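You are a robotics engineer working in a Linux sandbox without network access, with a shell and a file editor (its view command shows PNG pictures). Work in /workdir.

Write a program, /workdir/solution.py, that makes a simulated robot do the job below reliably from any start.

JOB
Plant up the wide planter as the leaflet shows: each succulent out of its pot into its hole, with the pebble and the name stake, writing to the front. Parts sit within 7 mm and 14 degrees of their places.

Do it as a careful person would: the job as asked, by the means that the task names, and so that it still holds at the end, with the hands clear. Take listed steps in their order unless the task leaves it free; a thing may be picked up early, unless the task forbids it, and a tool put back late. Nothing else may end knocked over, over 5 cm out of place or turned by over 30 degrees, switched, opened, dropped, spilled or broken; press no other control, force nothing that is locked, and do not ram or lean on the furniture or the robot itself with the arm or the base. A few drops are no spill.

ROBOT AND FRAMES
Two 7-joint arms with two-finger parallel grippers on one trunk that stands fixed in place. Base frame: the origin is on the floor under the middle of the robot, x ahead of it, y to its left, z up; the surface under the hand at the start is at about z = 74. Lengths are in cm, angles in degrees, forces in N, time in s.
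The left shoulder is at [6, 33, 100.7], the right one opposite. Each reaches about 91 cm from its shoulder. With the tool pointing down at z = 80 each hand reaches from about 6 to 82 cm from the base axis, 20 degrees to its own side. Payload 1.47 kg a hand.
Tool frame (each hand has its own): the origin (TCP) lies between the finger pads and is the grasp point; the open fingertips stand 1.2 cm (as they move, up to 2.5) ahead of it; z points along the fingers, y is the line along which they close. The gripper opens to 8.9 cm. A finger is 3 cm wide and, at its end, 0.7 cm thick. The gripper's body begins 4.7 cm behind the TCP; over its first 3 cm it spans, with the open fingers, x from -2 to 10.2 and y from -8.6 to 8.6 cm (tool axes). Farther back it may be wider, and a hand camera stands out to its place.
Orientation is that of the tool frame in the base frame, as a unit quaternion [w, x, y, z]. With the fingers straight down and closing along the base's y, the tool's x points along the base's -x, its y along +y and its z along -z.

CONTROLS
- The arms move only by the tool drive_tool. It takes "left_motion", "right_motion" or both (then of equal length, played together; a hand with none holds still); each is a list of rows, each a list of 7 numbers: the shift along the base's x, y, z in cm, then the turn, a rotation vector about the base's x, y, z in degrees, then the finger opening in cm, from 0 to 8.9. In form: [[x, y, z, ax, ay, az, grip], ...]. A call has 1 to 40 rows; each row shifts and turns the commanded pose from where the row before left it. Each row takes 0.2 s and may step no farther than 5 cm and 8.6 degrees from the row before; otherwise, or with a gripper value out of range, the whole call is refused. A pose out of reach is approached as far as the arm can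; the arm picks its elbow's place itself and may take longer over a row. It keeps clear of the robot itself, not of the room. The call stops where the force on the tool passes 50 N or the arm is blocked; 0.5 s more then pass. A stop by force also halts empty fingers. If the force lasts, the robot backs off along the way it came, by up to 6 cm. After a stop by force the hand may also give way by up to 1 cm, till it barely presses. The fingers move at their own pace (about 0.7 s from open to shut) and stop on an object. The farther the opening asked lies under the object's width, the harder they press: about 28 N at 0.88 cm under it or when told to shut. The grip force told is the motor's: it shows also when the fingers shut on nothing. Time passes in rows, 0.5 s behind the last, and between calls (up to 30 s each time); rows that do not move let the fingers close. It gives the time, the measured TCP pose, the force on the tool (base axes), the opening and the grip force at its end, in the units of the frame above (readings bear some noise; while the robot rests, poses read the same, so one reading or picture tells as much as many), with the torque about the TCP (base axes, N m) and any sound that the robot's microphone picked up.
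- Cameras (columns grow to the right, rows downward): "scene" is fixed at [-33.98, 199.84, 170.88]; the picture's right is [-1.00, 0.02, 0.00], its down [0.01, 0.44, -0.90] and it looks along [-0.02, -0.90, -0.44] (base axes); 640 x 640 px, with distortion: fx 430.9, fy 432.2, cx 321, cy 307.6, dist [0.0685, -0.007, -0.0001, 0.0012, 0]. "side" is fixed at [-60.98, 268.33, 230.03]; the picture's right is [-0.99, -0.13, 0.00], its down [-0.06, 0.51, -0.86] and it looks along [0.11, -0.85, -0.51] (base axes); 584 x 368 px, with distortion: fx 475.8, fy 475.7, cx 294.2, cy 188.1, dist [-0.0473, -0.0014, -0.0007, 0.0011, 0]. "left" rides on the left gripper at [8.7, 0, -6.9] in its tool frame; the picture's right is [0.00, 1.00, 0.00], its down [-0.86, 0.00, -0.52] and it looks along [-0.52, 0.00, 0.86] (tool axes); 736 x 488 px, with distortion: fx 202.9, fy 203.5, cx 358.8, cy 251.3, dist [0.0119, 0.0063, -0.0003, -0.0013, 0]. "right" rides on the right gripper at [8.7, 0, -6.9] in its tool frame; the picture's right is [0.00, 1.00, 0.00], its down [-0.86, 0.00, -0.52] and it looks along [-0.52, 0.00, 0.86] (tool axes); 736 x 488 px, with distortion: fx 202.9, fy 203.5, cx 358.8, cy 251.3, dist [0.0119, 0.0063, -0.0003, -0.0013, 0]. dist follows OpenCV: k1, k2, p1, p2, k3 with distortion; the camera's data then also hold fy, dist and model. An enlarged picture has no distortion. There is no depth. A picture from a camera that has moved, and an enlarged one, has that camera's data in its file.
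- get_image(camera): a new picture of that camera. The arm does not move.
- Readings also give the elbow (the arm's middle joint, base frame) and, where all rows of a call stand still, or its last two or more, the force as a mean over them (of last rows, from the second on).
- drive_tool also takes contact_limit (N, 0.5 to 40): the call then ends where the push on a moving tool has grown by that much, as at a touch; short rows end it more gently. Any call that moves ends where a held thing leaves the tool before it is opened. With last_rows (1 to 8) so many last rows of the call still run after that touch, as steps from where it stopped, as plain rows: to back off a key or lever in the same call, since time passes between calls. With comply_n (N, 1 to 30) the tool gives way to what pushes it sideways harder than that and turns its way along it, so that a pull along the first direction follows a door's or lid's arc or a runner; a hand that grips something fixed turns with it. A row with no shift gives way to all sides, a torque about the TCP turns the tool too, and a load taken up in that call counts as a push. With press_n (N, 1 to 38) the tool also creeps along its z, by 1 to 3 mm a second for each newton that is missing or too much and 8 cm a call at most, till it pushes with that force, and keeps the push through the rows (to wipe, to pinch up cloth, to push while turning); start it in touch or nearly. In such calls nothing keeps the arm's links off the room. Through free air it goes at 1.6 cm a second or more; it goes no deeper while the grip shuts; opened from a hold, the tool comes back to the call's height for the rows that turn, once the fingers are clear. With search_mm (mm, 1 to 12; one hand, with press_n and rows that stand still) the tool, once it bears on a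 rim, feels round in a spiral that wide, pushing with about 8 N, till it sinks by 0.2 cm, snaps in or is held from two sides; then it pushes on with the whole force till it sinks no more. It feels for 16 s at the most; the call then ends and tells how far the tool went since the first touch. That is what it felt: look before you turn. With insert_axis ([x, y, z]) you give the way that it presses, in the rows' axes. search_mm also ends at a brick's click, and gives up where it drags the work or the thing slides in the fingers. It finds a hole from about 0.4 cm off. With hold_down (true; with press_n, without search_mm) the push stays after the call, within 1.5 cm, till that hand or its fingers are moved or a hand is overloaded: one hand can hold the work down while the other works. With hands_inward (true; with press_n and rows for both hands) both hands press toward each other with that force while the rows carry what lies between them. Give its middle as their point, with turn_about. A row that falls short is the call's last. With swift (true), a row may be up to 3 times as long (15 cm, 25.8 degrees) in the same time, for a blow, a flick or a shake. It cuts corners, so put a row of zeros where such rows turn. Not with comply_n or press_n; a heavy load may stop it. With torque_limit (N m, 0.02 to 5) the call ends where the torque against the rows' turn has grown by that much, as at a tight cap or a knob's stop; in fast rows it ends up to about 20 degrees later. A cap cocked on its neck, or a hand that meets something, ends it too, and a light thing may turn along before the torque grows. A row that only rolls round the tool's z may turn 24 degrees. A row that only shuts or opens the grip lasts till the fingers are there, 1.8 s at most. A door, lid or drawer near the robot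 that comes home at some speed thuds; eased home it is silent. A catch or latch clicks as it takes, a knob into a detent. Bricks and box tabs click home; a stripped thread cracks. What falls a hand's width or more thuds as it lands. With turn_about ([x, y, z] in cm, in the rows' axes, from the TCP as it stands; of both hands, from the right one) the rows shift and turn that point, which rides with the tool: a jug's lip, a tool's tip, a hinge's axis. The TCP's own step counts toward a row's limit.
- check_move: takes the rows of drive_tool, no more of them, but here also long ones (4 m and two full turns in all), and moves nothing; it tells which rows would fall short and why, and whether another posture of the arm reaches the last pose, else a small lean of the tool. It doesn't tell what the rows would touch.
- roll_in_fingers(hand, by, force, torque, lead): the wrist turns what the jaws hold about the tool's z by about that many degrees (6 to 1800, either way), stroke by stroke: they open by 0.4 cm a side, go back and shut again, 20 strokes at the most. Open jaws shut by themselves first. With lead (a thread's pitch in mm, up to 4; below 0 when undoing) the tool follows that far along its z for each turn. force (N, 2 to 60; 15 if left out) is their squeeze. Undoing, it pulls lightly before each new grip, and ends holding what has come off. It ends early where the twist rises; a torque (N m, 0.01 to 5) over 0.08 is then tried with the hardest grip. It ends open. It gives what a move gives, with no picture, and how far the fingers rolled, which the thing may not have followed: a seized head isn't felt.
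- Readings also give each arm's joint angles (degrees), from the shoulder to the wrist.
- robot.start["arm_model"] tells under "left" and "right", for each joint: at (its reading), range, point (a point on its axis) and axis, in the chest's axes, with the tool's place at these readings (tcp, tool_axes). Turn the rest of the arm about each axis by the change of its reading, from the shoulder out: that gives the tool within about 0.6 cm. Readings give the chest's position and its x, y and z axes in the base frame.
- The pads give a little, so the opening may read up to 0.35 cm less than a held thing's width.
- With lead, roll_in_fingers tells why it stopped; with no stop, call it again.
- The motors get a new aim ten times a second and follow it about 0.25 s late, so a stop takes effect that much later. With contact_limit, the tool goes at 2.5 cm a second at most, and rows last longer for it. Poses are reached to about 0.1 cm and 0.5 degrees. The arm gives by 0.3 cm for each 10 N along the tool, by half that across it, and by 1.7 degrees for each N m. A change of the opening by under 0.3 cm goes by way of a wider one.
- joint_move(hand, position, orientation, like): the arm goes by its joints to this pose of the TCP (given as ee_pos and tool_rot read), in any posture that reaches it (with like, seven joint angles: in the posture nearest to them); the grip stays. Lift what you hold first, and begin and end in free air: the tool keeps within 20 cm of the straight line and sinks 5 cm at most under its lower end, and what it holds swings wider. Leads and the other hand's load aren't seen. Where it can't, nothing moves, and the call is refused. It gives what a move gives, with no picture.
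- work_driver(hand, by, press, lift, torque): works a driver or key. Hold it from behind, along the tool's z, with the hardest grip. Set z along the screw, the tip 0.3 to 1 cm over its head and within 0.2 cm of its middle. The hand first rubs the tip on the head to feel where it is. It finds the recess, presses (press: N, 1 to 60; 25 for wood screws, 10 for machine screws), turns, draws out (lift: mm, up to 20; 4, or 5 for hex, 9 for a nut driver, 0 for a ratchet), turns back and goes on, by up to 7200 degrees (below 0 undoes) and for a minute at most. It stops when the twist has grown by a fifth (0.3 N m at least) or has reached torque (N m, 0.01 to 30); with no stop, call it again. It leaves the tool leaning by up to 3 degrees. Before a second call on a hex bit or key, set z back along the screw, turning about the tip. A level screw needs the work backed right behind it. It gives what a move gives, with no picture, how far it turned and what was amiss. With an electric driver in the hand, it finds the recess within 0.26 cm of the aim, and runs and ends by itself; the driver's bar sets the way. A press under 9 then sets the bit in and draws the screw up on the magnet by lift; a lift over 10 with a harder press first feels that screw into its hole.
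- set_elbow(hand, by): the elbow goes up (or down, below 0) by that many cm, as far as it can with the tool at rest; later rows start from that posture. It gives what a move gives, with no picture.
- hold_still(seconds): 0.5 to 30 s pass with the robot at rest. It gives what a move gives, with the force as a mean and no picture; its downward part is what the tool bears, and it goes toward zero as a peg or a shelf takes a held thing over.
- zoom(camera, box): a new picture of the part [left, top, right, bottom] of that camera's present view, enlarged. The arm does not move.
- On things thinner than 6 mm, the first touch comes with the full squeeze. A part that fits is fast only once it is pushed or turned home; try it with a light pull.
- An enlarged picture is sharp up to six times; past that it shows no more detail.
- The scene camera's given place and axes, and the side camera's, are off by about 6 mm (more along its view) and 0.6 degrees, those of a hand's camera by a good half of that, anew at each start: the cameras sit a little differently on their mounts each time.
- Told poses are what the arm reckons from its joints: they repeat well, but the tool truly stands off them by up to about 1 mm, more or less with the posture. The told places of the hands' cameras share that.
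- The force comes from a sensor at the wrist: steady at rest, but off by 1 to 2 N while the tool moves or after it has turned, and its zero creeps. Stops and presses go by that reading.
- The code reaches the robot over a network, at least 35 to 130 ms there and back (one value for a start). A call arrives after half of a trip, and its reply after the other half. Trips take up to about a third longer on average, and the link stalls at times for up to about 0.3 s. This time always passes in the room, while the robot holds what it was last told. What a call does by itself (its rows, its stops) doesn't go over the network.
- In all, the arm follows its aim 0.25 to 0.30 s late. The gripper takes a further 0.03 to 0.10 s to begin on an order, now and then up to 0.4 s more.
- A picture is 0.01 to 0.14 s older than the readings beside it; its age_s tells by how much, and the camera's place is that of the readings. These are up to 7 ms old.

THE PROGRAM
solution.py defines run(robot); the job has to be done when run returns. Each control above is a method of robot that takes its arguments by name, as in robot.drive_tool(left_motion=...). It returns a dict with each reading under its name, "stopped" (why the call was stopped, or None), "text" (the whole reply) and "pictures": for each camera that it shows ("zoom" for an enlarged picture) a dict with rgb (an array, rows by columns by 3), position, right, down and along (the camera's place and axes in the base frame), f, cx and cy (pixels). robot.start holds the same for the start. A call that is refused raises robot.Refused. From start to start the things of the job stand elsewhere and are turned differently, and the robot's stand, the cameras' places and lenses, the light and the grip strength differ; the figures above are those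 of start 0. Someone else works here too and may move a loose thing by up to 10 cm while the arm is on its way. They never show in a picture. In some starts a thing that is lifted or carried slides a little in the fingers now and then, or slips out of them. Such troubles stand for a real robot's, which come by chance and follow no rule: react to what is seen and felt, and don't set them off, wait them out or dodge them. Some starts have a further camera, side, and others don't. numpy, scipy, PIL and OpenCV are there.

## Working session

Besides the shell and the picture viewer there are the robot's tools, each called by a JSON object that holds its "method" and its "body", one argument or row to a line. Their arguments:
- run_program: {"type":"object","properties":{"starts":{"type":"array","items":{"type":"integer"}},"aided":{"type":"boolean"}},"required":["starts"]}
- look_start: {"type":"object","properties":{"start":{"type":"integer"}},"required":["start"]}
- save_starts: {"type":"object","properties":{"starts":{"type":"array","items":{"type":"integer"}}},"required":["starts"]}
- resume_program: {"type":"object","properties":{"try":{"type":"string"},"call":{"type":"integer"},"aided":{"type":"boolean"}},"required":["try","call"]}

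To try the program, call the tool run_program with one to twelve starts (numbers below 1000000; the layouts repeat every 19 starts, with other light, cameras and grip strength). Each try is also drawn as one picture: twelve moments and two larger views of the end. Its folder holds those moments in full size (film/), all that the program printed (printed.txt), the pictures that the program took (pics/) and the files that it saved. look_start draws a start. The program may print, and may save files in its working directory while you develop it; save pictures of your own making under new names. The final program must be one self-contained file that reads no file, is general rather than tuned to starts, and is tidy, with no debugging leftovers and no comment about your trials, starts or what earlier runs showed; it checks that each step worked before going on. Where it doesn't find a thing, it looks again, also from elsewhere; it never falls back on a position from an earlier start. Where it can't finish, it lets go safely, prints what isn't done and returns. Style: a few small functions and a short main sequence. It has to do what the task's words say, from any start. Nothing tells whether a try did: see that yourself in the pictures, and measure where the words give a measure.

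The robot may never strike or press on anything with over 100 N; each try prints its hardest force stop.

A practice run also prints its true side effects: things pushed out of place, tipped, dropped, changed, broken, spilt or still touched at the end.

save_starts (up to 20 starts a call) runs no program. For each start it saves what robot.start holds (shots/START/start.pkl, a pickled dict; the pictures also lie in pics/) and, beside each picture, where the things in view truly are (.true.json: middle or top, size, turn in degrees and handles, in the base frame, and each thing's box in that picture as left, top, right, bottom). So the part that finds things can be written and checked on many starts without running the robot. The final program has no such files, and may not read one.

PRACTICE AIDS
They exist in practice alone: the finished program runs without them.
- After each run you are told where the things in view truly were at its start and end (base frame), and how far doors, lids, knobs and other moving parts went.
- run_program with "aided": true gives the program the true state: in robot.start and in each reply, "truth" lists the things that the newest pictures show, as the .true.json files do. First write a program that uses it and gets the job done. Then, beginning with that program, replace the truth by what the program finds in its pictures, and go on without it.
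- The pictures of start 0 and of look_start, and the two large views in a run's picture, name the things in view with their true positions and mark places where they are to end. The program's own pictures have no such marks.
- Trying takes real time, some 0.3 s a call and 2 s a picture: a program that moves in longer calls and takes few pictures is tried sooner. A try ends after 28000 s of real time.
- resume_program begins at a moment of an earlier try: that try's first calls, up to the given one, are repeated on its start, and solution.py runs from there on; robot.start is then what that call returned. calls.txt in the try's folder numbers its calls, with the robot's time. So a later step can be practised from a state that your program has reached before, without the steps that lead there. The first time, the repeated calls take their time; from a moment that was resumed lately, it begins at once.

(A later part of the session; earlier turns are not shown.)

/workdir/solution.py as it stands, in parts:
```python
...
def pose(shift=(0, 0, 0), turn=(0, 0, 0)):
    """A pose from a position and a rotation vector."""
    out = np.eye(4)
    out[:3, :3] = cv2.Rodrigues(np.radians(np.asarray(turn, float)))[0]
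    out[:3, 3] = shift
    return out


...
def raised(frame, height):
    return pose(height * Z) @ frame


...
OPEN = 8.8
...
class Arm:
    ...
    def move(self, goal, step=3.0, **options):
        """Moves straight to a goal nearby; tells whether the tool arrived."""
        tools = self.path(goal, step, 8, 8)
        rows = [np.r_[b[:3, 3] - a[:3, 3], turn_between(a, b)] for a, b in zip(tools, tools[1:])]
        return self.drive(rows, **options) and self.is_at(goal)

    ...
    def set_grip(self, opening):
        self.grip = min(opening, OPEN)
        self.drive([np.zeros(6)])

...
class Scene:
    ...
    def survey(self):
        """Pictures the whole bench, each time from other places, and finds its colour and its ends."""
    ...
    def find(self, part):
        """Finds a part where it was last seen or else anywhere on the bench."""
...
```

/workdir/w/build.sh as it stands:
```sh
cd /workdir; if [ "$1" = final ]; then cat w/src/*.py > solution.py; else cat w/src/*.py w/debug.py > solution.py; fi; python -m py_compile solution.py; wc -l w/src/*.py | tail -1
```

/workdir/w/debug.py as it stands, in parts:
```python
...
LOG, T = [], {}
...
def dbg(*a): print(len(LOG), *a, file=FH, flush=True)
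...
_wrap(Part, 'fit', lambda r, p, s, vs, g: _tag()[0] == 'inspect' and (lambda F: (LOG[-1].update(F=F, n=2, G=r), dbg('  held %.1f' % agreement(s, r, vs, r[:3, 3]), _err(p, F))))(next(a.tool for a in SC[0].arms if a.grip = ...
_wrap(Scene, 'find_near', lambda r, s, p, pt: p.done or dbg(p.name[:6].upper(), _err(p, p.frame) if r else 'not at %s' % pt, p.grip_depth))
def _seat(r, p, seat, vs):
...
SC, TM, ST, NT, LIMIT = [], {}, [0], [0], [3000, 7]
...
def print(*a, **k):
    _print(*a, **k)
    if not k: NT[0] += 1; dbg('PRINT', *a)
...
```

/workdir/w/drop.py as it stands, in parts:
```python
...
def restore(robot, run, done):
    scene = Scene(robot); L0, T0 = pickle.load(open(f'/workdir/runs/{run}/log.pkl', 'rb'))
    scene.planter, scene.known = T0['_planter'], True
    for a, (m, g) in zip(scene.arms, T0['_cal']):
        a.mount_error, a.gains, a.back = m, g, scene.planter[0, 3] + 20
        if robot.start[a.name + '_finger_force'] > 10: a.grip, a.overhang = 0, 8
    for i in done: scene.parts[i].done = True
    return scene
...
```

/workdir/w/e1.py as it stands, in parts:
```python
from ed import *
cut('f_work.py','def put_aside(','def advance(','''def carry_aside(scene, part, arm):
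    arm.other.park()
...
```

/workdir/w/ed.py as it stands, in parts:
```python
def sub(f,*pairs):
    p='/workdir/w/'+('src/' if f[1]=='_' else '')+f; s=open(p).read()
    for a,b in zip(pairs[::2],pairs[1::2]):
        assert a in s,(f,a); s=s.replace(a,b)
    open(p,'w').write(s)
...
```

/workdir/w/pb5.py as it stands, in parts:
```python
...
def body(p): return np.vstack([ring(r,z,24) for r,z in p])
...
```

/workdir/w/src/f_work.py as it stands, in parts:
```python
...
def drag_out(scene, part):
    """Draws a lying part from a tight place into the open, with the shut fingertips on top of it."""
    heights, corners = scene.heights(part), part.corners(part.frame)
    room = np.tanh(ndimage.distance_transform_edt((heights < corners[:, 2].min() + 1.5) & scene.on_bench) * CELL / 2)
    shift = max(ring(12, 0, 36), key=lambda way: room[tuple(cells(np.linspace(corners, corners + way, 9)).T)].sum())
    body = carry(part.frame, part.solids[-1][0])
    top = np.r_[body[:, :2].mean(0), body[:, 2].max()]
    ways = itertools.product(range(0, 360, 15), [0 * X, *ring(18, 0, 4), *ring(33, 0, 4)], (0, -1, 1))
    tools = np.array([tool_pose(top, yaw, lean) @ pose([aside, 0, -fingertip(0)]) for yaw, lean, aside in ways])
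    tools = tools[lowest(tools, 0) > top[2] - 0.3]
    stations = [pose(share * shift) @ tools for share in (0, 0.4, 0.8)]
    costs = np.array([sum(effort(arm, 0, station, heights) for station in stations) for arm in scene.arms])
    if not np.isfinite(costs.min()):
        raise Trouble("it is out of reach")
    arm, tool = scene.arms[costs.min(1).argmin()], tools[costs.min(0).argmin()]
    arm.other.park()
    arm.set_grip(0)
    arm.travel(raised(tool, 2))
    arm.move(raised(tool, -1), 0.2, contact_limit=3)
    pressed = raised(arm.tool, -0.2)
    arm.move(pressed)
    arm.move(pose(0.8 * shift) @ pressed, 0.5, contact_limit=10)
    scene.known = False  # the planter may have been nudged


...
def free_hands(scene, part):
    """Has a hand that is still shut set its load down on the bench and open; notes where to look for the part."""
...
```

```bash
cd /workdir/w && cat src/e_scene.py; cat sh3.sh; cat sh2.sh; cat ed.py
```

```text
# ---------------------------------------------------------------- finding things

CELL = 0.5
SPACE = grid(np.arange(15, 100, CELL), np.arange(-80, 80, CELL), BENCH + np.arange(0, 15, 1.0))
GROUND = SPACE[:, :, 0]


def cells(points):
    """The row and column of the ground's cell under each point."""
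    index = ((points - GROUND[0, 0])[..., :2] / CELL).round()
    return index.clip(0, np.subtract(GROUND.shape[:2], 1)).astype(np.int32)


def footprint(corners, margin):
    """The cells under a convex body and within the margin of it."""
    outline = cv2.convexHull(cells(corners[:, None] + ring(margin, 0)).reshape(-1, 2)[:, ::-1].copy())
    return cv2.fillConvexPoly(np.zeros(GROUND.shape[:2], np.uint8), outline, 1) > 0


class Scene:
    """What is known of the bench and the things on it."""

    def __init__(self, robot):
        self.arms = left, right = Arm(robot, "left"), Arm(robot, "right")
        left.other, right.other = right, left
        self.parts = leaflet()
        self.planter, self.on_bench, self.overview, self.surveys, self.known = None, None, [], 0, False
        self.filled = np.ones(SPACE.shape[:3], bool)

    def arm_near(self, point):
        """The arm that is nearer to a point, favouring the one that is already out."""
        return min(self.arms, key=lambda arm: distance(arm.shoulder, point) + 9 * arm.is_at(arm.home))

    def survey(self):
        """Pictures the whole bench, each time from other places, and finds its colour and its ends."""
        self.overview = []
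        for arm in self.arms:
            middle = np.array([arm.shoulder[0] + 57, 0.8 * arm.shoulder[1], BENCH])
            offsets = carry(pose(-9 * X, 50 * self.surveys * Z), ring(-16, 36, 3)) * [1, arm.side, 1]
            views = [arm.look(middle, offset, 60) for offset in offsets]
            front = middle + block([-29, -20, 0], [-15, 20, 0], 1)
            colours = np.vstack([v.sample(v.rgb, front)[v.sample(v.clear, front) > 0] for v in views]) + 2.0
            arm.gains = WOOD / np.median(colours / colours[:, 1:2], axis=0)
            self.overview += views
        self.surveys += 1
        patches, count = ndimage.label(ndimage.binary_erosion(votes(self.overview, "wood", GROUND) > 0.3, iterations=3))
        if count == 0:
            raise Trouble("the bench is not to be seen")
        wood = GROUND[patches == 1 + np.bincount(patches.ravel())[1:].argmax()]
        self.on_bench = ((GROUND >= wood.min(0)) & (GROUND <= wood.max(0))).all(2)
        for arm in self.arms:
            arm.bench_end = arm.side * max((arm.side * wood[:, 1]).max(), arm.side * arm.bench_end)
        for view in self.overview:
            view.hide(view.backdrop())
        self.carve(self.overview)

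    def carve(self, views):
        """Space is filled unless a view shows bare wood through it or it would float; the thin stake is added."""
        seen = sum(view.sample(view.clear, SPACE) for view in views) >= 3
        self.filled = (self.filled | seen) & (votes(views, "wood", SPACE) == 0)
        for level in range(5, SPACE.shape[2]):
            self.filled[..., level] &= self.filled[..., level - 2:level].any(2)
        self.filled |= ndimage.binary_dilation(seen & (votes(views, "pale", SPACE) > 0.55))

    def find_planter(self):
        """Finds the planter's red rim in the overview, then its exact place and its front mark from close by."""
        red, wood = [votes(self.overview, colour, GROUND + RIM * Z) for colour in ("red", "wood")]
        radius = distance(grid(*2 * [np.arange(-14, 14.1, CELL)]), 0)
        rim, inside = abs(radius - RIM_INSIDE - 0.3) < 0.5, radius < RIM_INSIDE - 1.5
        match = cv2.filter2D(red, -1, rim / rim.sum()) - cv2.filter2D(red + wood, -1, inside / inside.sum())
        if match.max() < 0.2:
            raise Trouble("the planter is not to be seen")
        middle = GROUND.reshape(-1, 3)[match.argmax()]
        for arm in self.arms:
            arm.back = middle[0] + RIM_OUTSIDE + 7
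        views = [arm.look(middle + SOIL * Z, offset, 16) for arm in self.arms[::-1] for offset in CLOSE_LOOKS]
        if self.planter is None:
            calibrate(self.arms, views, middle + SOIL * Z)
            self.carve(views + [view.relative_to(np.eye(4)) for view in self.overview])
        centred = refine(MOUTH, pose(middle), views, [0.4, 0.4, 0, 0, 0, 0])
        rim = carry(centred, ring((RIM_INSIDE + RIM_OUTSIDE) / 2, RIM - 0.1, 360))
        mark = ndimage.uniform_filter1d(votes(views, "pale", rim) - votes(views, "red", rim), 17, mode="wrap")
        frame = centred @ spin(Z, 180 + mark.argmax())
        self.planter = refine(MOUTH + [FRONT_MARK], frame, views, ON_THE_BENCH)
        self.known = True
        self.check_planter(views)

    def in_planter(self, points, radius=RIM_INSIDE):
        return distance(points[..., :2], self.planter[:2, 3]) < radius

    def mouth(self, view):
        """The pixels on and within the planter's rim."""
        rim = carry(self.planter, ring(RIM_OUTSIDE, RIM, 60))
        return view.outline(rim[carry(view.inverse, rim)[:, 2] > 1])

    def patches(self, part, views, area):
        """The places within an area where the views agree on a patch of the part's colour and size, best first."""
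        share = votes(views, part.colour, SPACE).astype(np.float32) ** 2
        inner, outer = [cv2.GaussianBlur(share, (0, 0), k * part.radius / CELL) for k in (0.5, 2.5)]
        behind = SPACE[..., 0] - self.planter[0, 3] - RIM_OUTSIDE  # the leaflet stands there
        likely = (distance(SPACE, self.planter[:3, 3]) < 54) & (SPACE[..., 2] < BENCH + 11) & (behind < 2)
        possible = (area & ndimage.maximum_filter(self.on_bench, (21, 1)))[..., None] & (behind < 11)
        strength = (inner - 2 * outer) * possible * np.where(likely & self.on_bench[..., None], 1, 0.4)
        peaks = strength == ndimage.maximum_filter(strength, (9, 9, 7)).clip(max(0.25 * strength.max(), 0.02))
        places = SPACE[peaks][np.argsort(-strength[peaks])]
        taken = footprint(carry(self.planter, FRONT_MARK[0]), 0.7)
        for other in self.parts:
            if other.done:
                taken |= footprint(other.corners(self.planter @ other.seat), 1)
        return places[~taken[tuple(cells(places).T)]]

    def check_planter(self, views):
        """Makes sure that the red rim still shows where the planter was found."""
        rim = carry(self.planter, ring(RIM_INSIDE + 0.2, RIM - 0.3, 120))
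        if votes(views, "red", rim).sum() + 4 < 0.37 * votes(views, "any", rim).sum():
            self.known = False
            raise Trouble("the planter has moved")

    def find_near(self, part, point, first=True):
        """Looks closely round a point; tells whether the part is there, be it loose or in its place."""
        arm, views = self.arm_near(point), []
        for offset in part.looks:
            views.append(arm.look(point, offset, 13))
            part.done = len(views) > 1 and self.in_planter(point) and part.sits_at(self.planter @ part.seat, views)
            if part.done:
                return True
        for view in views:
            view.hide(view.backdrop() & ~self.mouth(view))
        self.carve(views)
        places = self.patches(part, views, distance(GROUND[..., :2], point[:2]) < 9)[:3]
        found = len(places) > 0 and self.identify(part, views, places)
        if found and first and distance(part.frame[:2, 3], point[:2]) > 7:  # it was at the pictures' edge
            return self.find_near(part, part.frame[:3, 3], False)
        return found

    def identify(self, part, views, places):
        """Fits the part at the likely places and takes the best fit, if that is good."""
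        on_soil = bool(self.in_planter(places[0]))
        solids = part.solids_on_soil if on_soil else part.solids
        for view in views:  # soil looks like a root ball, and wood like its roots
            view.hide(view.mask("wood") & ~self.mouth(view) if on_soil else self.mouth(view))
        frames = [part.fit(solids, views, pose(place)) for place in places if self.in_planter(place) == on_soil]
        likeness = functools.partial(part.likeness, views=views, on_soil=on_soil)
        fitted = max(frames, key=likeness)
        frame = part.settled(fitted, views, on_soil)
        if max(likeness(fitted), likeness(frame)) < 1:
            return False
        part.frame = frame
        return True

    def find(self, part):
        """Finds a part where it was last seen or else anywhere on the bench."""
        if part.frame is not None and self.find_near(part, part.frame[:3, 3]):
            return
        searched = []
        for _ in range(3):
            if searched or part.frame is not None:
                self.survey()
            places = [place for place in self.patches(part, self.overview, True)
                      if all(distance(place, other) > 5 for other in itertools.chain(*searched))]
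            searched.append(places[:3])
            if any(self.find_near(part, place) for place in places[:3]):
                return
        part.vain_searches += 1
        raise Trouble("it is nowhere to be seen")

    def review(self, parts):
        """Pictures the whole planter, follows it if it was nudged, and notes which of the parts are in their places."""
        middle = self.planter[:3, 3] + RIM * Z
        views = [arm.look(middle, offset, 16) for arm in self.arms for offset in CLOSE_LOOKS[::2]]
        self.planter = refine(MOUTH + [FRONT_MARK], self.planter, views, ON_THE_BENCH)
        self.check_planter(views)
        for part in parts:
            part.done = part.sits_at(self.planter @ part.seat, views)

    def take_off_map(self, part):
        """Takes a part out of the overview, and frees the space where it was unless its pot may be there."""
        for view in self.overview:
            view.hide(view.outline(carry(part.frame, 1.2 * part.solids[0][0])))
        if part.grip_depth == Part.grip_depth:
            self.filled[footprint(part.corners(part.frame), 0.5)] = False

    def heights(self, part):
        """How high each cell of the bench is built up by anything but the part."""
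        heights = np.where(self.filled, SPACE[..., 2], BENCH)[..., :11].max(2)
        heights = ndimage.grey_opening(heights, 2)
        heights[(heights == BENCH + 10) & (GROUND[..., 0] > self.arms[0].back)] = BENCH + 30  # the leaflet
        heights[footprint(part.corners(part.frame), 1) | ~self.on_bench] = BENCH
        for arm in self.arms:
            heights[arm.side * (GROUND[..., 1] - arm.bench_end) > 3] = BENCH + 30
        heights[self.in_planter(GROUND, RIM_OUTSIDE)] = BENCH + RIM
        heights[self.in_planter(GROUND, RIM_INSIDE - 0.4)] = BENCH + SOIL
        for other in self.parts:
            if other.done:
                corners = other.corners(self.planter @ other.seat)
                heights[footprint(corners, 0.2)] = corners[:, 2].max() + 0.5
        return heights

    def free_spot(self, part, arm):
        """A bare place on the bench, well back from its edge, on the arm's side and within reach of the other."""
        room = ndimage.distance_transform_edt((self.heights(part) < BENCH + 1) & self.on_bench) * CELL
        from_edge = GROUND[..., 0] - GROUND[self.on_bench, 0].min()
        aside = abs(arm.side * GROUND[..., 1] - 7.5)
        merit = np.minimum(room, 8) - 0.5 * abs(from_edge - 16) - np.maximum(0.1 * aside, aside - 13.5)
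        return GROUND.reshape(-1, 3)[merit.argmax()]
sh /workdir/w/sh2.sh $1 | sed 's/ ok:p ok:b.*//' | grep -v "tilt 0 .* in ok:.$\|survey\|All parts\| planter \["
grep -h "insert" /workdir/runs/$1*/dbg.txt | tr -d '[]' | awk '($4*$4+$5*$5>0.1 || $6>0.6 || $7*$7>20){printf "%s %s %s %s %s %s; ",$1,$3,$4,$5,$6,$7}'
sh /workdir/w/show.sh $1 | sed 's/ grasp \(.\)[a-z]* [0-9.]* \[[^]]*\]/ \1/; s/goal \[[^]]*\]/goal/g; s/ok:\(.\) \[[^]]*\] \[[^]]*\]/ok:\1/g; s/\[array.*//'
def sub(f,*pairs):
    p='/workdir/w/'+('src/' if f[1]=='_' else '')+f; s=open(p).read()
    for a,b in zip(pairs[::2],pairs[1::2]):
        assert a in s,(f,a); s=s.replace(a,b)
    open(p,'w').write(s)
def cut(f,a,b,new):
    p='/workdir/w/'+('src/' if f[1]=='_' else '')+f; s=open(p).read(); i=s.index(a); j=s.index(b,i) if b else len(s); open(p,'w').write(s[:i]+new+s[j:])
```

```bash
cd /workdir && ls -dt runs/* | head -3; d=$(ls -dt runs/* | head -1); ls $d $d/pics | head -80; cat $d/dbg.txt; tail -30 $d/calls.txt | cut -c1-250
```

```text
runs/054_start227
runs/053_start253
runs/053_start248
runs/054_start227:
calls.txt
dbg.txt
film
film.png
log.pkl
pics
printed.txt
solution.py

runs/054_start227/pics:
279_zoom.json
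279_zoom.png
280_left.json
280_left.png
281_right.json
281_right.png
288_zoom.json
288_zoom.png
290_zoom.json
290_zoom.png
292_zoom.json
292_zoom.png
295_zoom.json
295_zoom.png
297_zoom.json
297_zoom.png
300_zoom.json
300_zoom.png
302_zoom.json
302_zoom.png
305_zoom.json
305_zoom.png
307_zoom.json
307_zoom.png
309_zoom.json
309_zoom.png
325_zoom.json
325_zoom.png
327_zoom.json
327_zoom.png
329_zoom.json
329_zoom.png
333_zoom.json
333_zoom.png
335_zoom.json
335_zoom.png
337_zoom.json
337_zoom.png
339_zoom.json
339_zoom.png
341_zoom.json
341_zoom.png
343_zoom.json
343_zoom.png
345_zoom.json
345_zoom.png
351_zoom.json
351_zoom.png
353_zoom.json
353_zoom.png
355_zoom.json
355_zoom.png
357_zoom.json
357_zoom.png
361_zoom.json
361_zoom.png
363_zoom.json
363_zoom.png
365_zoom.json
365_zoom.png
367_zoom.json
367_zoom.png
370_zoom.json
370_zoom.png
372_zoom.json
372_zoom.png
374_zoom.json
374_zoom.png
376_zoom.json
6 survey ends [np.float64(54.5), np.float64(-68.0)] [array([0.97, 1.  , 1.02]), array([0.92, 1.  , 1.04])]
  like 11.7  like 11.7  like 11.410 GOLDEN [ 60.2 -66.2  77.4] err [-0.05 -0.    0.63] tilt 75/85 yaw -24 1.8
10   grasp right 4.6 [ 59.8 -65.6  77.9 -42.7 -29.    0.  217.3] [21.9]
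10   gripped 0.0
10     stop drive_tool 3 [64.21, -64.92, 80.72] d): touch 
10 dragged [array([ 64.2, -55.3,  80.3, -18.1,  -0. ,   0. , 270.1])]
16 survey ends [np.float64(56.0), np.float64(-68.0)] [array([0.97, 1.  , 1.02]), array([0.92, 1.  , 1.04])]
24   rim 0.91
24 planter [59.5  -6.58] -0.66 [59.5, -6.5, 77.9]
  like 15.4  like 15.4  like 15.1  like 10.1  like 10.1  like 9.732 real 260 cpu 28 {'drive_tool': (8, array([ 22., 441.])), 'joint_move': (45, array([137., 111.])), 'zoom': (32, array([46.,  0.])), 'drive_toolc': (4, array([24., 14.]))}
32 elbow {'drive_tool': (np.float64(-57.0), 10, array([ -24.,   43.,   -0.,   84.,  -22.,   47., -100.])), 'q3': 10.7, 'joint_move': (np.float64(-54.9), 10, array([ -22.,   32.,    2.,   83.,  -20.,   60., -102.]))}
302 525.5 s zoom
303 527.8 s joint_move
304 529.2 s joint_move
305 531.4 s joint_move
306 533.5 s joint_move
307 533.6 s zoom
308 536.9 s joint_move
309 537.0 s zoom
310 538.5 s joint_move
311 538.6 s zoom
312 540.1 s joint_move
313 540.1 s zoom
314 543.1 s joint_move
315 545.4 s joint_move
316 548.7 s joint_move
317 548.8 s zoom
318 551.4 s joint_move
319 551.4 s zoom
320 552.9 s joint_move
321 553.0 s zoom
322 554.8 s joint_move
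323 554.9 s zoom
324 561.1 s joint_move
325 561.2 s zoom
326 564.1 s joint_move
327 564.2 s zoom
328 565.7 s joint_move
329 565.7 s zoom
330 567.1 s joint_move
331 567.2 s zoom
```

```bash
cd /workdir && python -c "
from PIL import Image
import glob
fs=['302','305','307','309','370','372','374','376']
ims=[Image.open('runs/054_start227/pics/%s_zoom.png'%f) for f in fs]
print(ims[0].size)
W=Image.new('RGB',(4*460,2*305))
for i,im in enumerate(ims): W.paste(im.resize((460,305)),((i%4)*460,(i//4)*305))
W.save('/tmp/m.png')"
```

```text
(736, 486)
```

View /tmp/m.png

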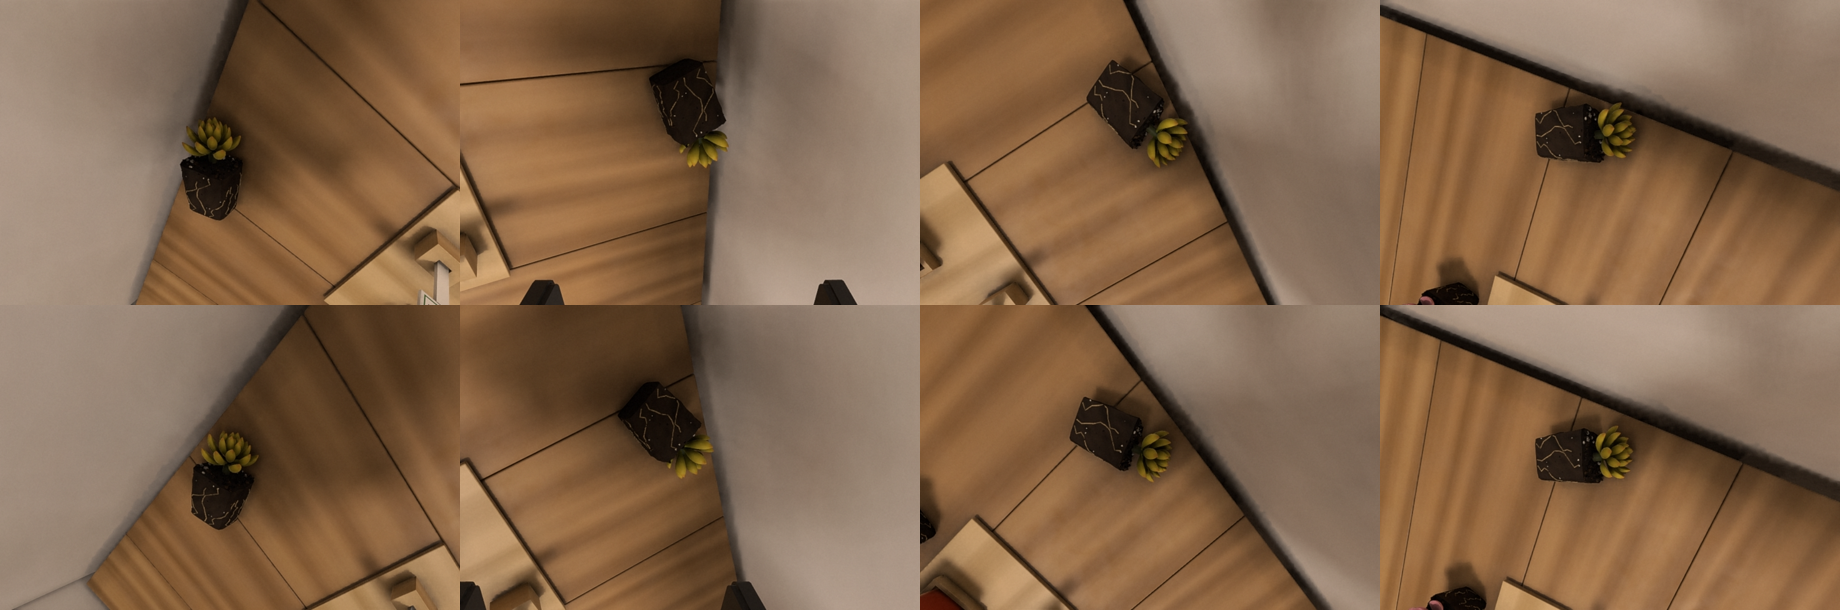

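```bash
cd /workdir/w && python - <<'E'
from ed import *
sub('debug.py', "lambda r, s, p, pt: p.done", "lambda r, s, p, pt, *_: p.done")
sub('f_work.py', """    top = np.r_[body[:, :2].mean(0), body[:, 2].max()]
""", """    upper = body[body[:, 2] > body[:, 2].max() - 0.6]
    rear = upper[upper @ shift <= np.median(upper @ shift)]  # pressed there, it slides rather than tips
    top = np.r_[(0.4 * upper.mean(0) + 0.6 * rear.mean(0))[:2], body[:, 2].max()]
""", """    arm.move(pose(0.8 * shift) @ pressed, 0.5, contact_limit=10)""", """    arm.move(pose(0.8 * shift) @ pressed, 0.5, contact_limit=20)""")
E
cat > exp9.py <<'E'

LIMIT[:] = 1500, 5
DROP = {}
def _run(robot):
    scene = restore(robot, '053_start227', range(4))
    for a in scene.arms: a.set_grip(OPEN)
    scene.survey()
    p = scene.parts[4]
    for k in range(2):
        scene.find(p)
        dbg(T[p.name])
        drag_out(scene, p)
        dbg([(a.name, robot.hold_still(seconds=0.5)[a.name + '_force']) for a in scene.arms if a.grip == 0])
        free_hands(scene, p)
    scene.find(p); dbg(T[p.name])
E
sh build.sh; cat drop.py exp9.py >> ../solution.py
```

```text
 1290 total
```

{"method": "resume_program", "body": {
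  "try": "053_start227",
  "call": 240,
  "aided": true
}}

```text
start 227: the program ran to its end; ended at 568 s after 83 calls; force stops 0; side effects: none; picture: runs/055_start227/film.png
truly, at the start (base frame, cm): white ghost plant middle [64.0, 25.7, 79.4], turned -90.0 degrees; coppertone sedum middle [72.9, 20.2, 78.2], turned -96.0 degrees; purple aeonium middle [56.2, 34.1, 78.2], turned 162.0 degrees; dwarf aloe middle [48.0, 16.5, 78.6], turned 145.0 degrees; pink echeveria middle [72.2, -42.7, 78.2], turned 165.0 degrees; blue chalk senecio middle [72.8, -26.7, 78.5], turned 74.0 degrees; golden sedum middle [63.0, -46.3, 79.1], turned -24.0 degrees; name stake middle [55.2, -44.5, 79.7], turned -90.0 degrees; river pebble middle [55.0, -38.0, 76.0], turned -90.0 degrees; dwarf aloe nursery pot middle [55.0, 16.5, 77.8], turned -90.0 degrees; purple aeonium nursery pot middle [55.0, 25.5, 77.8], turned -90.0 degrees; coppertone sedum nursery pot middle [64.0, 16.5, 77.8], turned -90.0 degrees; four-pot board middle [59.5, 21.0, 75.1], turned -90.0 degrees; wide planter middle [59.5, -6.5, 77.9], turned -90.0 degrees; white ghost plant nursery pot middle [64.0, 25.5, 77.8], turned -90.0 degrees; golden sedum nursery pot middle [55.0, -29.5, 77.8], turned -90.0 degrees
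truly, at the end (base frame, cm): white ghost plant middle [59.3, -13.9, 80.4], turned -91.0 degrees; coppertone sedum middle [72.9, 20.2, 78.2], turned -96.0 degrees; purple aeonium middle [66.2, -10.2, 80.4], turned 179.0 degrees; dwarf aloe middle [59.4, -6.5, 80.8], turned -179.0 degrees; pink echeveria middle [72.2, -42.7, 78.2], turned 165.0 degrees; blue chalk senecio middle [65.8, -3.0, 80.7], turned -179.0 degrees; golden sedum middle [64.0, -64.8, 76.1], turned 27.0 degrees; name stake middle [55.3, -44.5, 79.7], turned -90.0 degrees; river pebble middle [55.0, -38.0, 76.0], turned -90.0 degrees; blue chalk senecio nursery pot middle [64.0, -38.5, 77.8], turned -90.0 degrees; three-pot board middle [59.5, -36.5, 75.7], turned -90.0 degrees; golden sedum nursery pot middle [55.0, -29.5, 77.8], turned -90.0 degrees; pink echeveria nursery pot middle [64.0, -29.5, 77.8], turned -90.0 degrees; purple aeonium nursery pot middle [55.0, 25.5, 77.8], turned -90.0 degrees; dwarf aloe nursery pot middle [55.0, 16.5, 77.8], turned -90.0 degrees; white ghost plant nursery pot middle [64.0, 25.4, 77.8], turned -90.0 degrees
```

```bash
cd /workdir && d=$(ls -dt runs/* | head -1); echo $d; cut -c1-260 $d/dbg.txt
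```

```text
runs/055_start227
6 survey ends [np.float64(54.5), np.float64(-68.0)] [array([0.97, 1.  , 1.02]), array([0.92, 1.  , 1.04])]
  like 14.3  like 14.2  like 14.3  like 14.010 GOLDEN [ 60.2 -66.   77.3] err [-0.02  0.12  0.51] tilt 74/85 yaw -41 1.8
10 {'name': 'golden sedum', 'centre': [62.6, -65.3, 76.1], 'size': [4.6, 4.5, 8.4], 'yaw': 21.0, 'tilt': 85, 'foot_top_z': [73.3, 78.8]}
10   gripped 0.0
10     stop drive_tool 3 [62.34, -64.34, 80.99] d): touch 
10 dragged [array([ 63.9, -54.9,  80.6, -18. ,   0.1,   0. , 270.1])]
10 [('right', [0.1, -0.1, 0.0])]
  like 12.2  like 12.4  like 12.4  like 12.4  like 12.9  like 12.9  like 12.718 GOLDEN [ 60.4 -66.2  77. ] err [ 0.08 -0.12  0.5 ] tilt 80/85 yaw 10 1.8
18 GOLDEN [ 60.4 -66.2  77. ] err [ 0.08 -0.12  0.5 ] tilt 80/85 yaw 10 1.8
18 {'name': 'golden sedum', 'centre': [62.8, -65.3, 76.1], 'size': [4.6, 4.5, 8.4], 'yaw': 21.0, 'tilt': 85, 'foot_top_z': [73.3, 78.8]}
18   gripped 0.0
18 dragged [array([ 63. , -55.7,  80.5, -18.1,   0.1,   0. , 270.1])]
18 [('right', [-0.1, -0.1, 0.0])]
  like 13.0  like 13.0  like 13.2  like 10.2  like 10.2  like 10.126 GOLDEN [ 61.6 -65.6  77.2] err [-0.07  0.31  0.54] tilt 77/85 yaw -4 1.8
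26 GOLDEN [ 61.6 -65.6  77.2] err [-0.07  0.31  0.54] tilt 77/85 yaw -4 1.8
26 {'name': 'golden sedum', 'centre': [64.0, -64.8, 76.1], 'size': [4.6, 4.5, 8.4], 'yaw': 27.0, 'tilt': 85, 'foot_top_z': [73.3, 78.8]}
26 real 208 cpu 30 {'drive_tool': (13, array([ 26., 451.])), 'joint_move': (32, array([87., 87.])), 'zoom': (26, array([33.,  0.])), 'drive_toolc': (8, array([31., 28.])), 'hold_still': (2, array([2., 2.]))}
26 elbow {'drive_tool': (np.float64(-56.8), 18, array([ -24.,   41.,   -1.,   87.,  -22.,   46., -101.])), 'q3': 10.6, 'joint_move': (np.float64(-54.6), 18, array([ -22.,   30.,    1.,   87.,  -20.,   58., -102.])), 'hold_still': (np.float64(-53.7), 18, array(
```

```bash
cd /workdir/w && python - <<'E'
from ed import *
sub('f_work.py', """    upper = body[body[:, 2] > body[:, 2].max() - 0.6]
    rear = upper[upper @ shift <= np.median(upper @ shift)]  # pressed there, it slides rather than tips
    top = np.r_[(0.4 * upper.mean(0) + 0.6 * rear.mean(0))[:2], body[:, 2].max()]
""", """    rear = body[body @ shift < body.mean(0) @ shift]  # pressed there, it slides rather than tips
    top = np.r_[(body.mean(0) + rear.mean(0))[:2] / 2, body[:, 2].max()]
""", "(0, -1, 1))", "(0, -1.4, 1.4))", "> top[2] - 0.3]", "> top[2] - 0.15]", "arm.move(raised(tool, -1), 0.2, contact_limit=3)\n    pressed", "arm.move(raised(tool, -1.5), 0.2, contact_limit=3)\n    pressed")
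E
sh build.sh; cat drop.py exp9.py >> ../solution.py
```

```text
 1289 total
```

{"method": "resume_program", "body": {
  "try": "053_start227",
  "call": 240,
  "aided": true
}}

```text
start 227: the program ran to its end; ended at 541 s after 65 calls; force stops 0; side effects: none; picture: runs/056_start227/film.png
truly, at the start (base frame, cm): white ghost plant middle [64.0, 25.7, 79.4], turned -90.0 degrees; coppertone sedum middle [72.9, 20.2, 78.2], turned -96.0 degrees; purple aeonium middle [56.2, 34.1, 78.2], turned 162.0 degrees; dwarf aloe middle [48.0, 16.5, 78.6], turned 145.0 degrees; pink echeveria middle [72.2, -42.7, 78.2], turned 165.0 degrees; blue chalk senecio middle [72.8, -26.7, 78.5], turned 74.0 degrees; golden sedum middle [63.0, -46.3, 79.1], turned -24.0 degrees; name stake middle [55.2, -44.5, 79.7], turned -90.0 degrees; river pebble middle [55.0, -38.0, 76.0], turned -90.0 degrees; dwarf aloe nursery pot middle [55.0, 16.5, 77.8], turned -90.0 degrees; purple aeonium nursery pot middle [55.0, 25.5, 77.8], turned -90.0 degrees; coppertone sedum nursery pot middle [64.0, 16.5, 77.8], turned -90.0 degrees; four-pot board middle [59.5, 21.0, 75.1], turned -90.0 degrees; wide planter middle [59.5, -6.5, 77.9], turned -90.0 degrees; white ghost plant nursery pot middle [64.0, 25.5, 77.8], turned -90.0 degrees; golden sedum nursery pot middle [55.0, -29.5, 77.8], turned -90.0 degrees
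truly, at the end (base frame, cm): white ghost plant middle [59.3, -13.9, 80.4], turned -91.0 degrees; coppertone sedum middle [72.9, 20.2, 78.2], turned -96.0 degrees; purple aeonium middle [66.2, -10.2, 80.4], turned 179.0 degrees; dwarf aloe middle [59.4, -6.5, 80.8], turned -179.0 degrees; pink echeveria middle [72.2, -42.7, 78.2], turned 165.0 degrees; blue chalk senecio middle [65.8, -3.0, 80.7], turned -179.0 degrees; golden sedum middle [71.6, -56.1, 76.1], turned 21.0 degrees; name stake middle [55.3, -44.5, 79.7], turned -90.0 degrees; river pebble middle [55.0, -38.0, 76.0], turned -90.0 degrees; blue chalk senecio nursery pot middle [64.0, -38.5, 77.8], turned -90.0 degrees; three-pot board middle [59.5, -36.5, 75.7], turned -90.0 degrees; pink echeveria nursery pot middle [64.0, -29.5, 77.8], turned -90.0 degrees; golden sedum nursery pot middle [55.0, -29.5, 77.8], turned -90.0 degrees; purple aeonium nursery pot middle [55.0, 25.5, 77.8], turned -90.0 degrees; dwarf aloe nursery pot middle [55.0, 16.5, 77.8], turned -90.0 degrees; white ghost plant nursery pot middle [64.0, 25.4, 77.8], turned -90.0 degrees
```

```bash
cd /workdir && d=$(ls -dt runs/* | head -1); echo $d; cut -c1-260 $d/dbg.txt
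```

```text
runs/056_start227
6 survey ends [np.float64(54.5), np.float64(-68.0)] [array([0.97, 1.  , 1.02]), array([0.92, 1.  , 1.04])]
  like 12.2  like 12.2  like 11.810 GOLDEN [ 60.2 -66.1  77.4] err [-0.07  0.05  0.67] tilt 75/85 yaw -23 1.8
10 {'name': 'golden sedum', 'centre': [62.6, -65.3, 76.1], 'size': [4.6, 4.5, 8.4], 'yaw': 21.0, 'tilt': 85, 'foot_top_z': [73.3, 78.8]}
10   gripped 0.0
10     stop drive_tool 3 [64.26, -66.08, 80.79] d): touch 
10 dragged [array([ 64.4, -56.6,  80.8, -18.1,  -0.1,   0. , 269.8])]
10 [('right', [-0.3, -2.7, 6.9])]
  like 9.0  like 9.0  like 8.714 GOLDEN [ 60.  -56.9  77.3] err [ 0.11 -0.04  0.69] tilt 78/85 yaw 39 1.8
14 {'name': 'golden sedum', 'centre': [62.3, -56.0, 76.1], 'size': [4.6, 4.5, 8.4], 'yaw': 21.0, 'tilt': 85, 'foot_top_z': [73.3, 78.8]}
14   gripped 0.0
14     stop drive_tool 3 [63.58, -55.78, 80.91] d): touch 
14 dragged [array([ 73.2, -55.8,  80.8,   0.1, -17.9,   0. , 180.5])]
14 [('right', [-1.5, 0.5, 5.1])]
  like 9.7  like 9.7  like 9.118 GOLDEN [ 69.2 -57.   77.1] err [ 0.01 -0.01  0.41] tilt 77/85 yaw 10 1.8
18 {'name': 'golden sedum', 'centre': [71.6, -56.1, 76.1], 'size': [4.6, 4.5, 8.4], 'yaw': 21.0, 'tilt': 85, 'foot_top_z': [73.3, 78.8]}
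18 real 172 cpu 18 {'drive_tool': (13, array([ 27., 450.])), 'joint_move': (23, array([67., 61.])), 'zoom': (18, array([23.,  0.])), 'drive_toolc': (7, array([35., 28.])), 'hold_still': (2, array([3., 2.]))}
18 elbow {'drive_tool': (np.float64(-57.3), 10, array([ -25.,   44.,   -1.,   83.,  -22.,   48., -101.])), 'q3': 16.1, 'joint_move': (np.float64(-54.9), 10, array([ -22.,   33.,    1.,   82.,  -20.,   60., -102.])), 'hold_still': (np.float64(-56.0), 14, array(
```

```bash
cd /workdir/w && sh build.sh; cat drop.py exp8.py >> ../solution.py; cat rdrop.py
```

```text
 1289 total

LIMIT[:] = 3600, 40
MOVES = 8
_bring, DONE = bring, set()
def bring(scene, part, arm):
    if part.name not in DONE:
        DONE.add(part.name)
        rng = np.random.default_rng(int(abs(arm.tool[:3, 3].sum()) * 100))
        if rng.random() < (1 if not isinstance(part, Plant) else 0.6):
            k = np.clip(rng.uniform(-0.35, 1.1), 0, 1)
            arm.skyline = BENCH + 11; goal = arm.aloft(arm.tool); goal[:2, 3] += k * ((scene.planter @ part.seat)[:2, 3] - goal[:2, 3])
            if not np.isfinite(arm.strain(goal[None])[0]): goal, k = arm.aloft(arm.tool), 0
            arm.travel(goal); arm.set_grip(7); arm.set_grip(0); arm.snap(goal[:3, 3] - 12 * Z, 20)
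            t = T.get(part.name, {}); dbg('DROPPED %.2f' % k, (t.get('centre', 0) - scene.planter[:3, 3]).round(1), t.get('tilt')); raise Trouble('dropped')
    _bring(scene, part, arm)
def _run(robot):
    scene = Scene(robot)
    for p in scene.parts: p.vain_searches = 2
    for arm in scene.arms: attempt("start", arm.get_ready)
    plant_up(scene); print([p.name for p in scene.parts if not p.done])
    if scene.known: scene.review(scene.parts)
    print([p.name for p in scene.parts if not p.done])
```

{"method": "resume_program", "body": {
  "try": "053_start227",
  "call": 240,
  "aided": true
}}

```text
start 227: the program ran to its end; ended at 610 s after 115 calls; force stops 0; side effects: none; picture: runs/057_start227/film.png
truly, at the start (base frame, cm): white ghost plant middle [64.0, 25.7, 79.4], turned -90.0 degrees; coppertone sedum middle [72.9, 20.2, 78.2], turned -96.0 degrees; purple aeonium middle [56.2, 34.1, 78.2], turned 162.0 degrees; dwarf aloe middle [48.0, 16.5, 78.6], turned 145.0 degrees; pink echeveria middle [72.2, -42.7, 78.2], turned 165.0 degrees; blue chalk senecio middle [72.8, -26.7, 78.5], turned 74.0 degrees; golden sedum middle [63.0, -46.3, 79.1], turned -24.0 degrees; name stake middle [55.2, -44.5, 79.7], turned -90.0 degrees; river pebble middle [55.0, -38.0, 76.0], turned -90.0 degrees; dwarf aloe nursery pot middle [55.0, 16.5, 77.8], turned -90.0 degrees; purple aeonium nursery pot middle [55.0, 25.5, 77.8], turned -90.0 degrees; coppertone sedum nursery pot middle [64.0, 16.5, 77.8], turned -90.0 degrees; four-pot board middle [59.5, 21.0, 75.1], turned -90.0 degrees; wide planter middle [59.5, -6.5, 77.9], turned -90.0 degrees; white ghost plant nursery pot middle [64.0, 25.5, 77.8], turned -90.0 degrees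; golden sedum nursery pot middle [55.0, -29.5, 77.8], turned -90.0 degrees
truly, at the end (base frame, cm): white ghost plant middle [59.3, -13.9, 80.4], turned -91.0 degrees; coppertone sedum middle [72.9, 20.2, 78.2], turned -96.0 degrees; purple aeonium middle [66.2, -10.2, 80.4], turned 179.0 degrees; dwarf aloe middle [59.4, -6.5, 80.8], turned -179.0 degrees; pink echeveria middle [72.2, -42.7, 78.2], turned 165.0 degrees; blue chalk senecio middle [65.8, -3.0, 80.7], turned -179.0 degrees; golden sedum middle [59.6, 1.0, 80.4], turned -175.0 degrees; name stake middle [55.3, -44.5, 79.7], turned -90.0 degrees; river pebble middle [55.0, -38.0, 76.0], turned -90.0 degrees; dwarf aloe nursery pot middle [55.0, 16.5, 77.8], turned -90.0 degrees; coppertone sedum nursery pot middle [64.0, 16.5, 77.8], turned -90.0 degrees; wide planter middle [59.5, -6.5, 77.9], turned -90.0 degrees; four-pot board middle [59.5, 21.0, 75.1], turned -90.0 degrees; purple aeonium nursery pot middle [55.0, 25.5, 77.8], turned -90.0 degrees; white ghost plant nursery pot middle [64.0, 25.4, 77.8], turned -90.0 degrees; planting leaflet middle [87.0, -5.8, 87.3], turned -89.0 degrees
```

```bash
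cd /workdir && d=$(ls -dt runs/* | head -1); echo $d; cut -c1-200 $d/dbg.txt
```

```text
runs/057_start227
6 survey ends [np.float64(54.5), np.float64(-68.0)] [array([0.97, 1.  , 1.02]), array([0.92, 1.  , 1.04])]
  like 14.1  like 14.2  like 14.2  like 13.810 GOLDEN [ 60.2 -65.9  77.1] err [-0.05  0.22  0.53] tilt 79/85 yaw -2 1.8
10   grasp right 4.6 [ 59.8 -65.4  77.6 -43.  -32.    0.  216.1] [25.54]
10   gripped 0.0
10     stop drive_tool 3 [64.47, -65.07, 80.84] d): touch 
10 dragged [array([ 64.6, -55.4,  80.8, -32.9,  -0.5,   0. , 270.2])]
16 survey ends [np.float64(55.5), np.float64(-68.0)] [array([0.97, 1.  , 1.01]), array([0.92, 1.  , 1.04])]
24   rim 0.92
24 planter [59.53 -6.59] -0.53 [59.5, -6.5, 77.9]
  like 9.7  like 9.7  like 9.428 GOLDEN [ 59.9 -56.6  77. ] err [0.07 0.17 0.36] tilt 78/85 yaw 10 1.8
28   grasp right 4.6 [ 59.8 -56.6  77.8   1.3  -8.5   0.   23.2] [0.68]
  cover 0.74 29   gripped 4.25
29   goal [ 58.8   0.7  83.3  -0.6 -70.1   0.  179.2] [5.54]
29 REFUSED joint_move it found no way there; nothing moved
29 REFUSED joint_move it found no way there; nothing moved
30   rim 0.88
30     stop drive_tool 3 [58.83, 0.77, 84.17] d): touch 
30   insert True [0.04 0.03 0.88] 0
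32   seated golden True [0.09 0.06 0.22] [0.79] [76.2, 84.6]
32 {'name': 'golden sedum', 'centre': [59.6, 1.0, 80.4], 'size': [4.6, 4.5, 8.4], 'yaw': -175.0, 'tilt': 0, 'foot_top_z': [76.2, 84.6]}
32 real 319 cpu 30 {'drive_tool': (15, array([ 49., 463.])), 'joint_move': (55, array([149., 116.])), 'zoom': (32, array([47.,  0.])), 'drive_toolc': (9, array([45., 31.]))}
32 elbow {'drive_tool': (np.float64(-55.6), 29, array([-24.,  32.,  -0., 108.,  10.,  33., 125.])), 'q3': 13.4, 'joint_move': (np.float64(-53.6), 10, array([-18.,  32.,  -1.,  87., -38.,  56., -88.]))
```

```bash
cd /workdir/w && rm -rf src_bak_058 && cp -r src src_bak_058 && sh build.sh
```

```text
 1289 total
```

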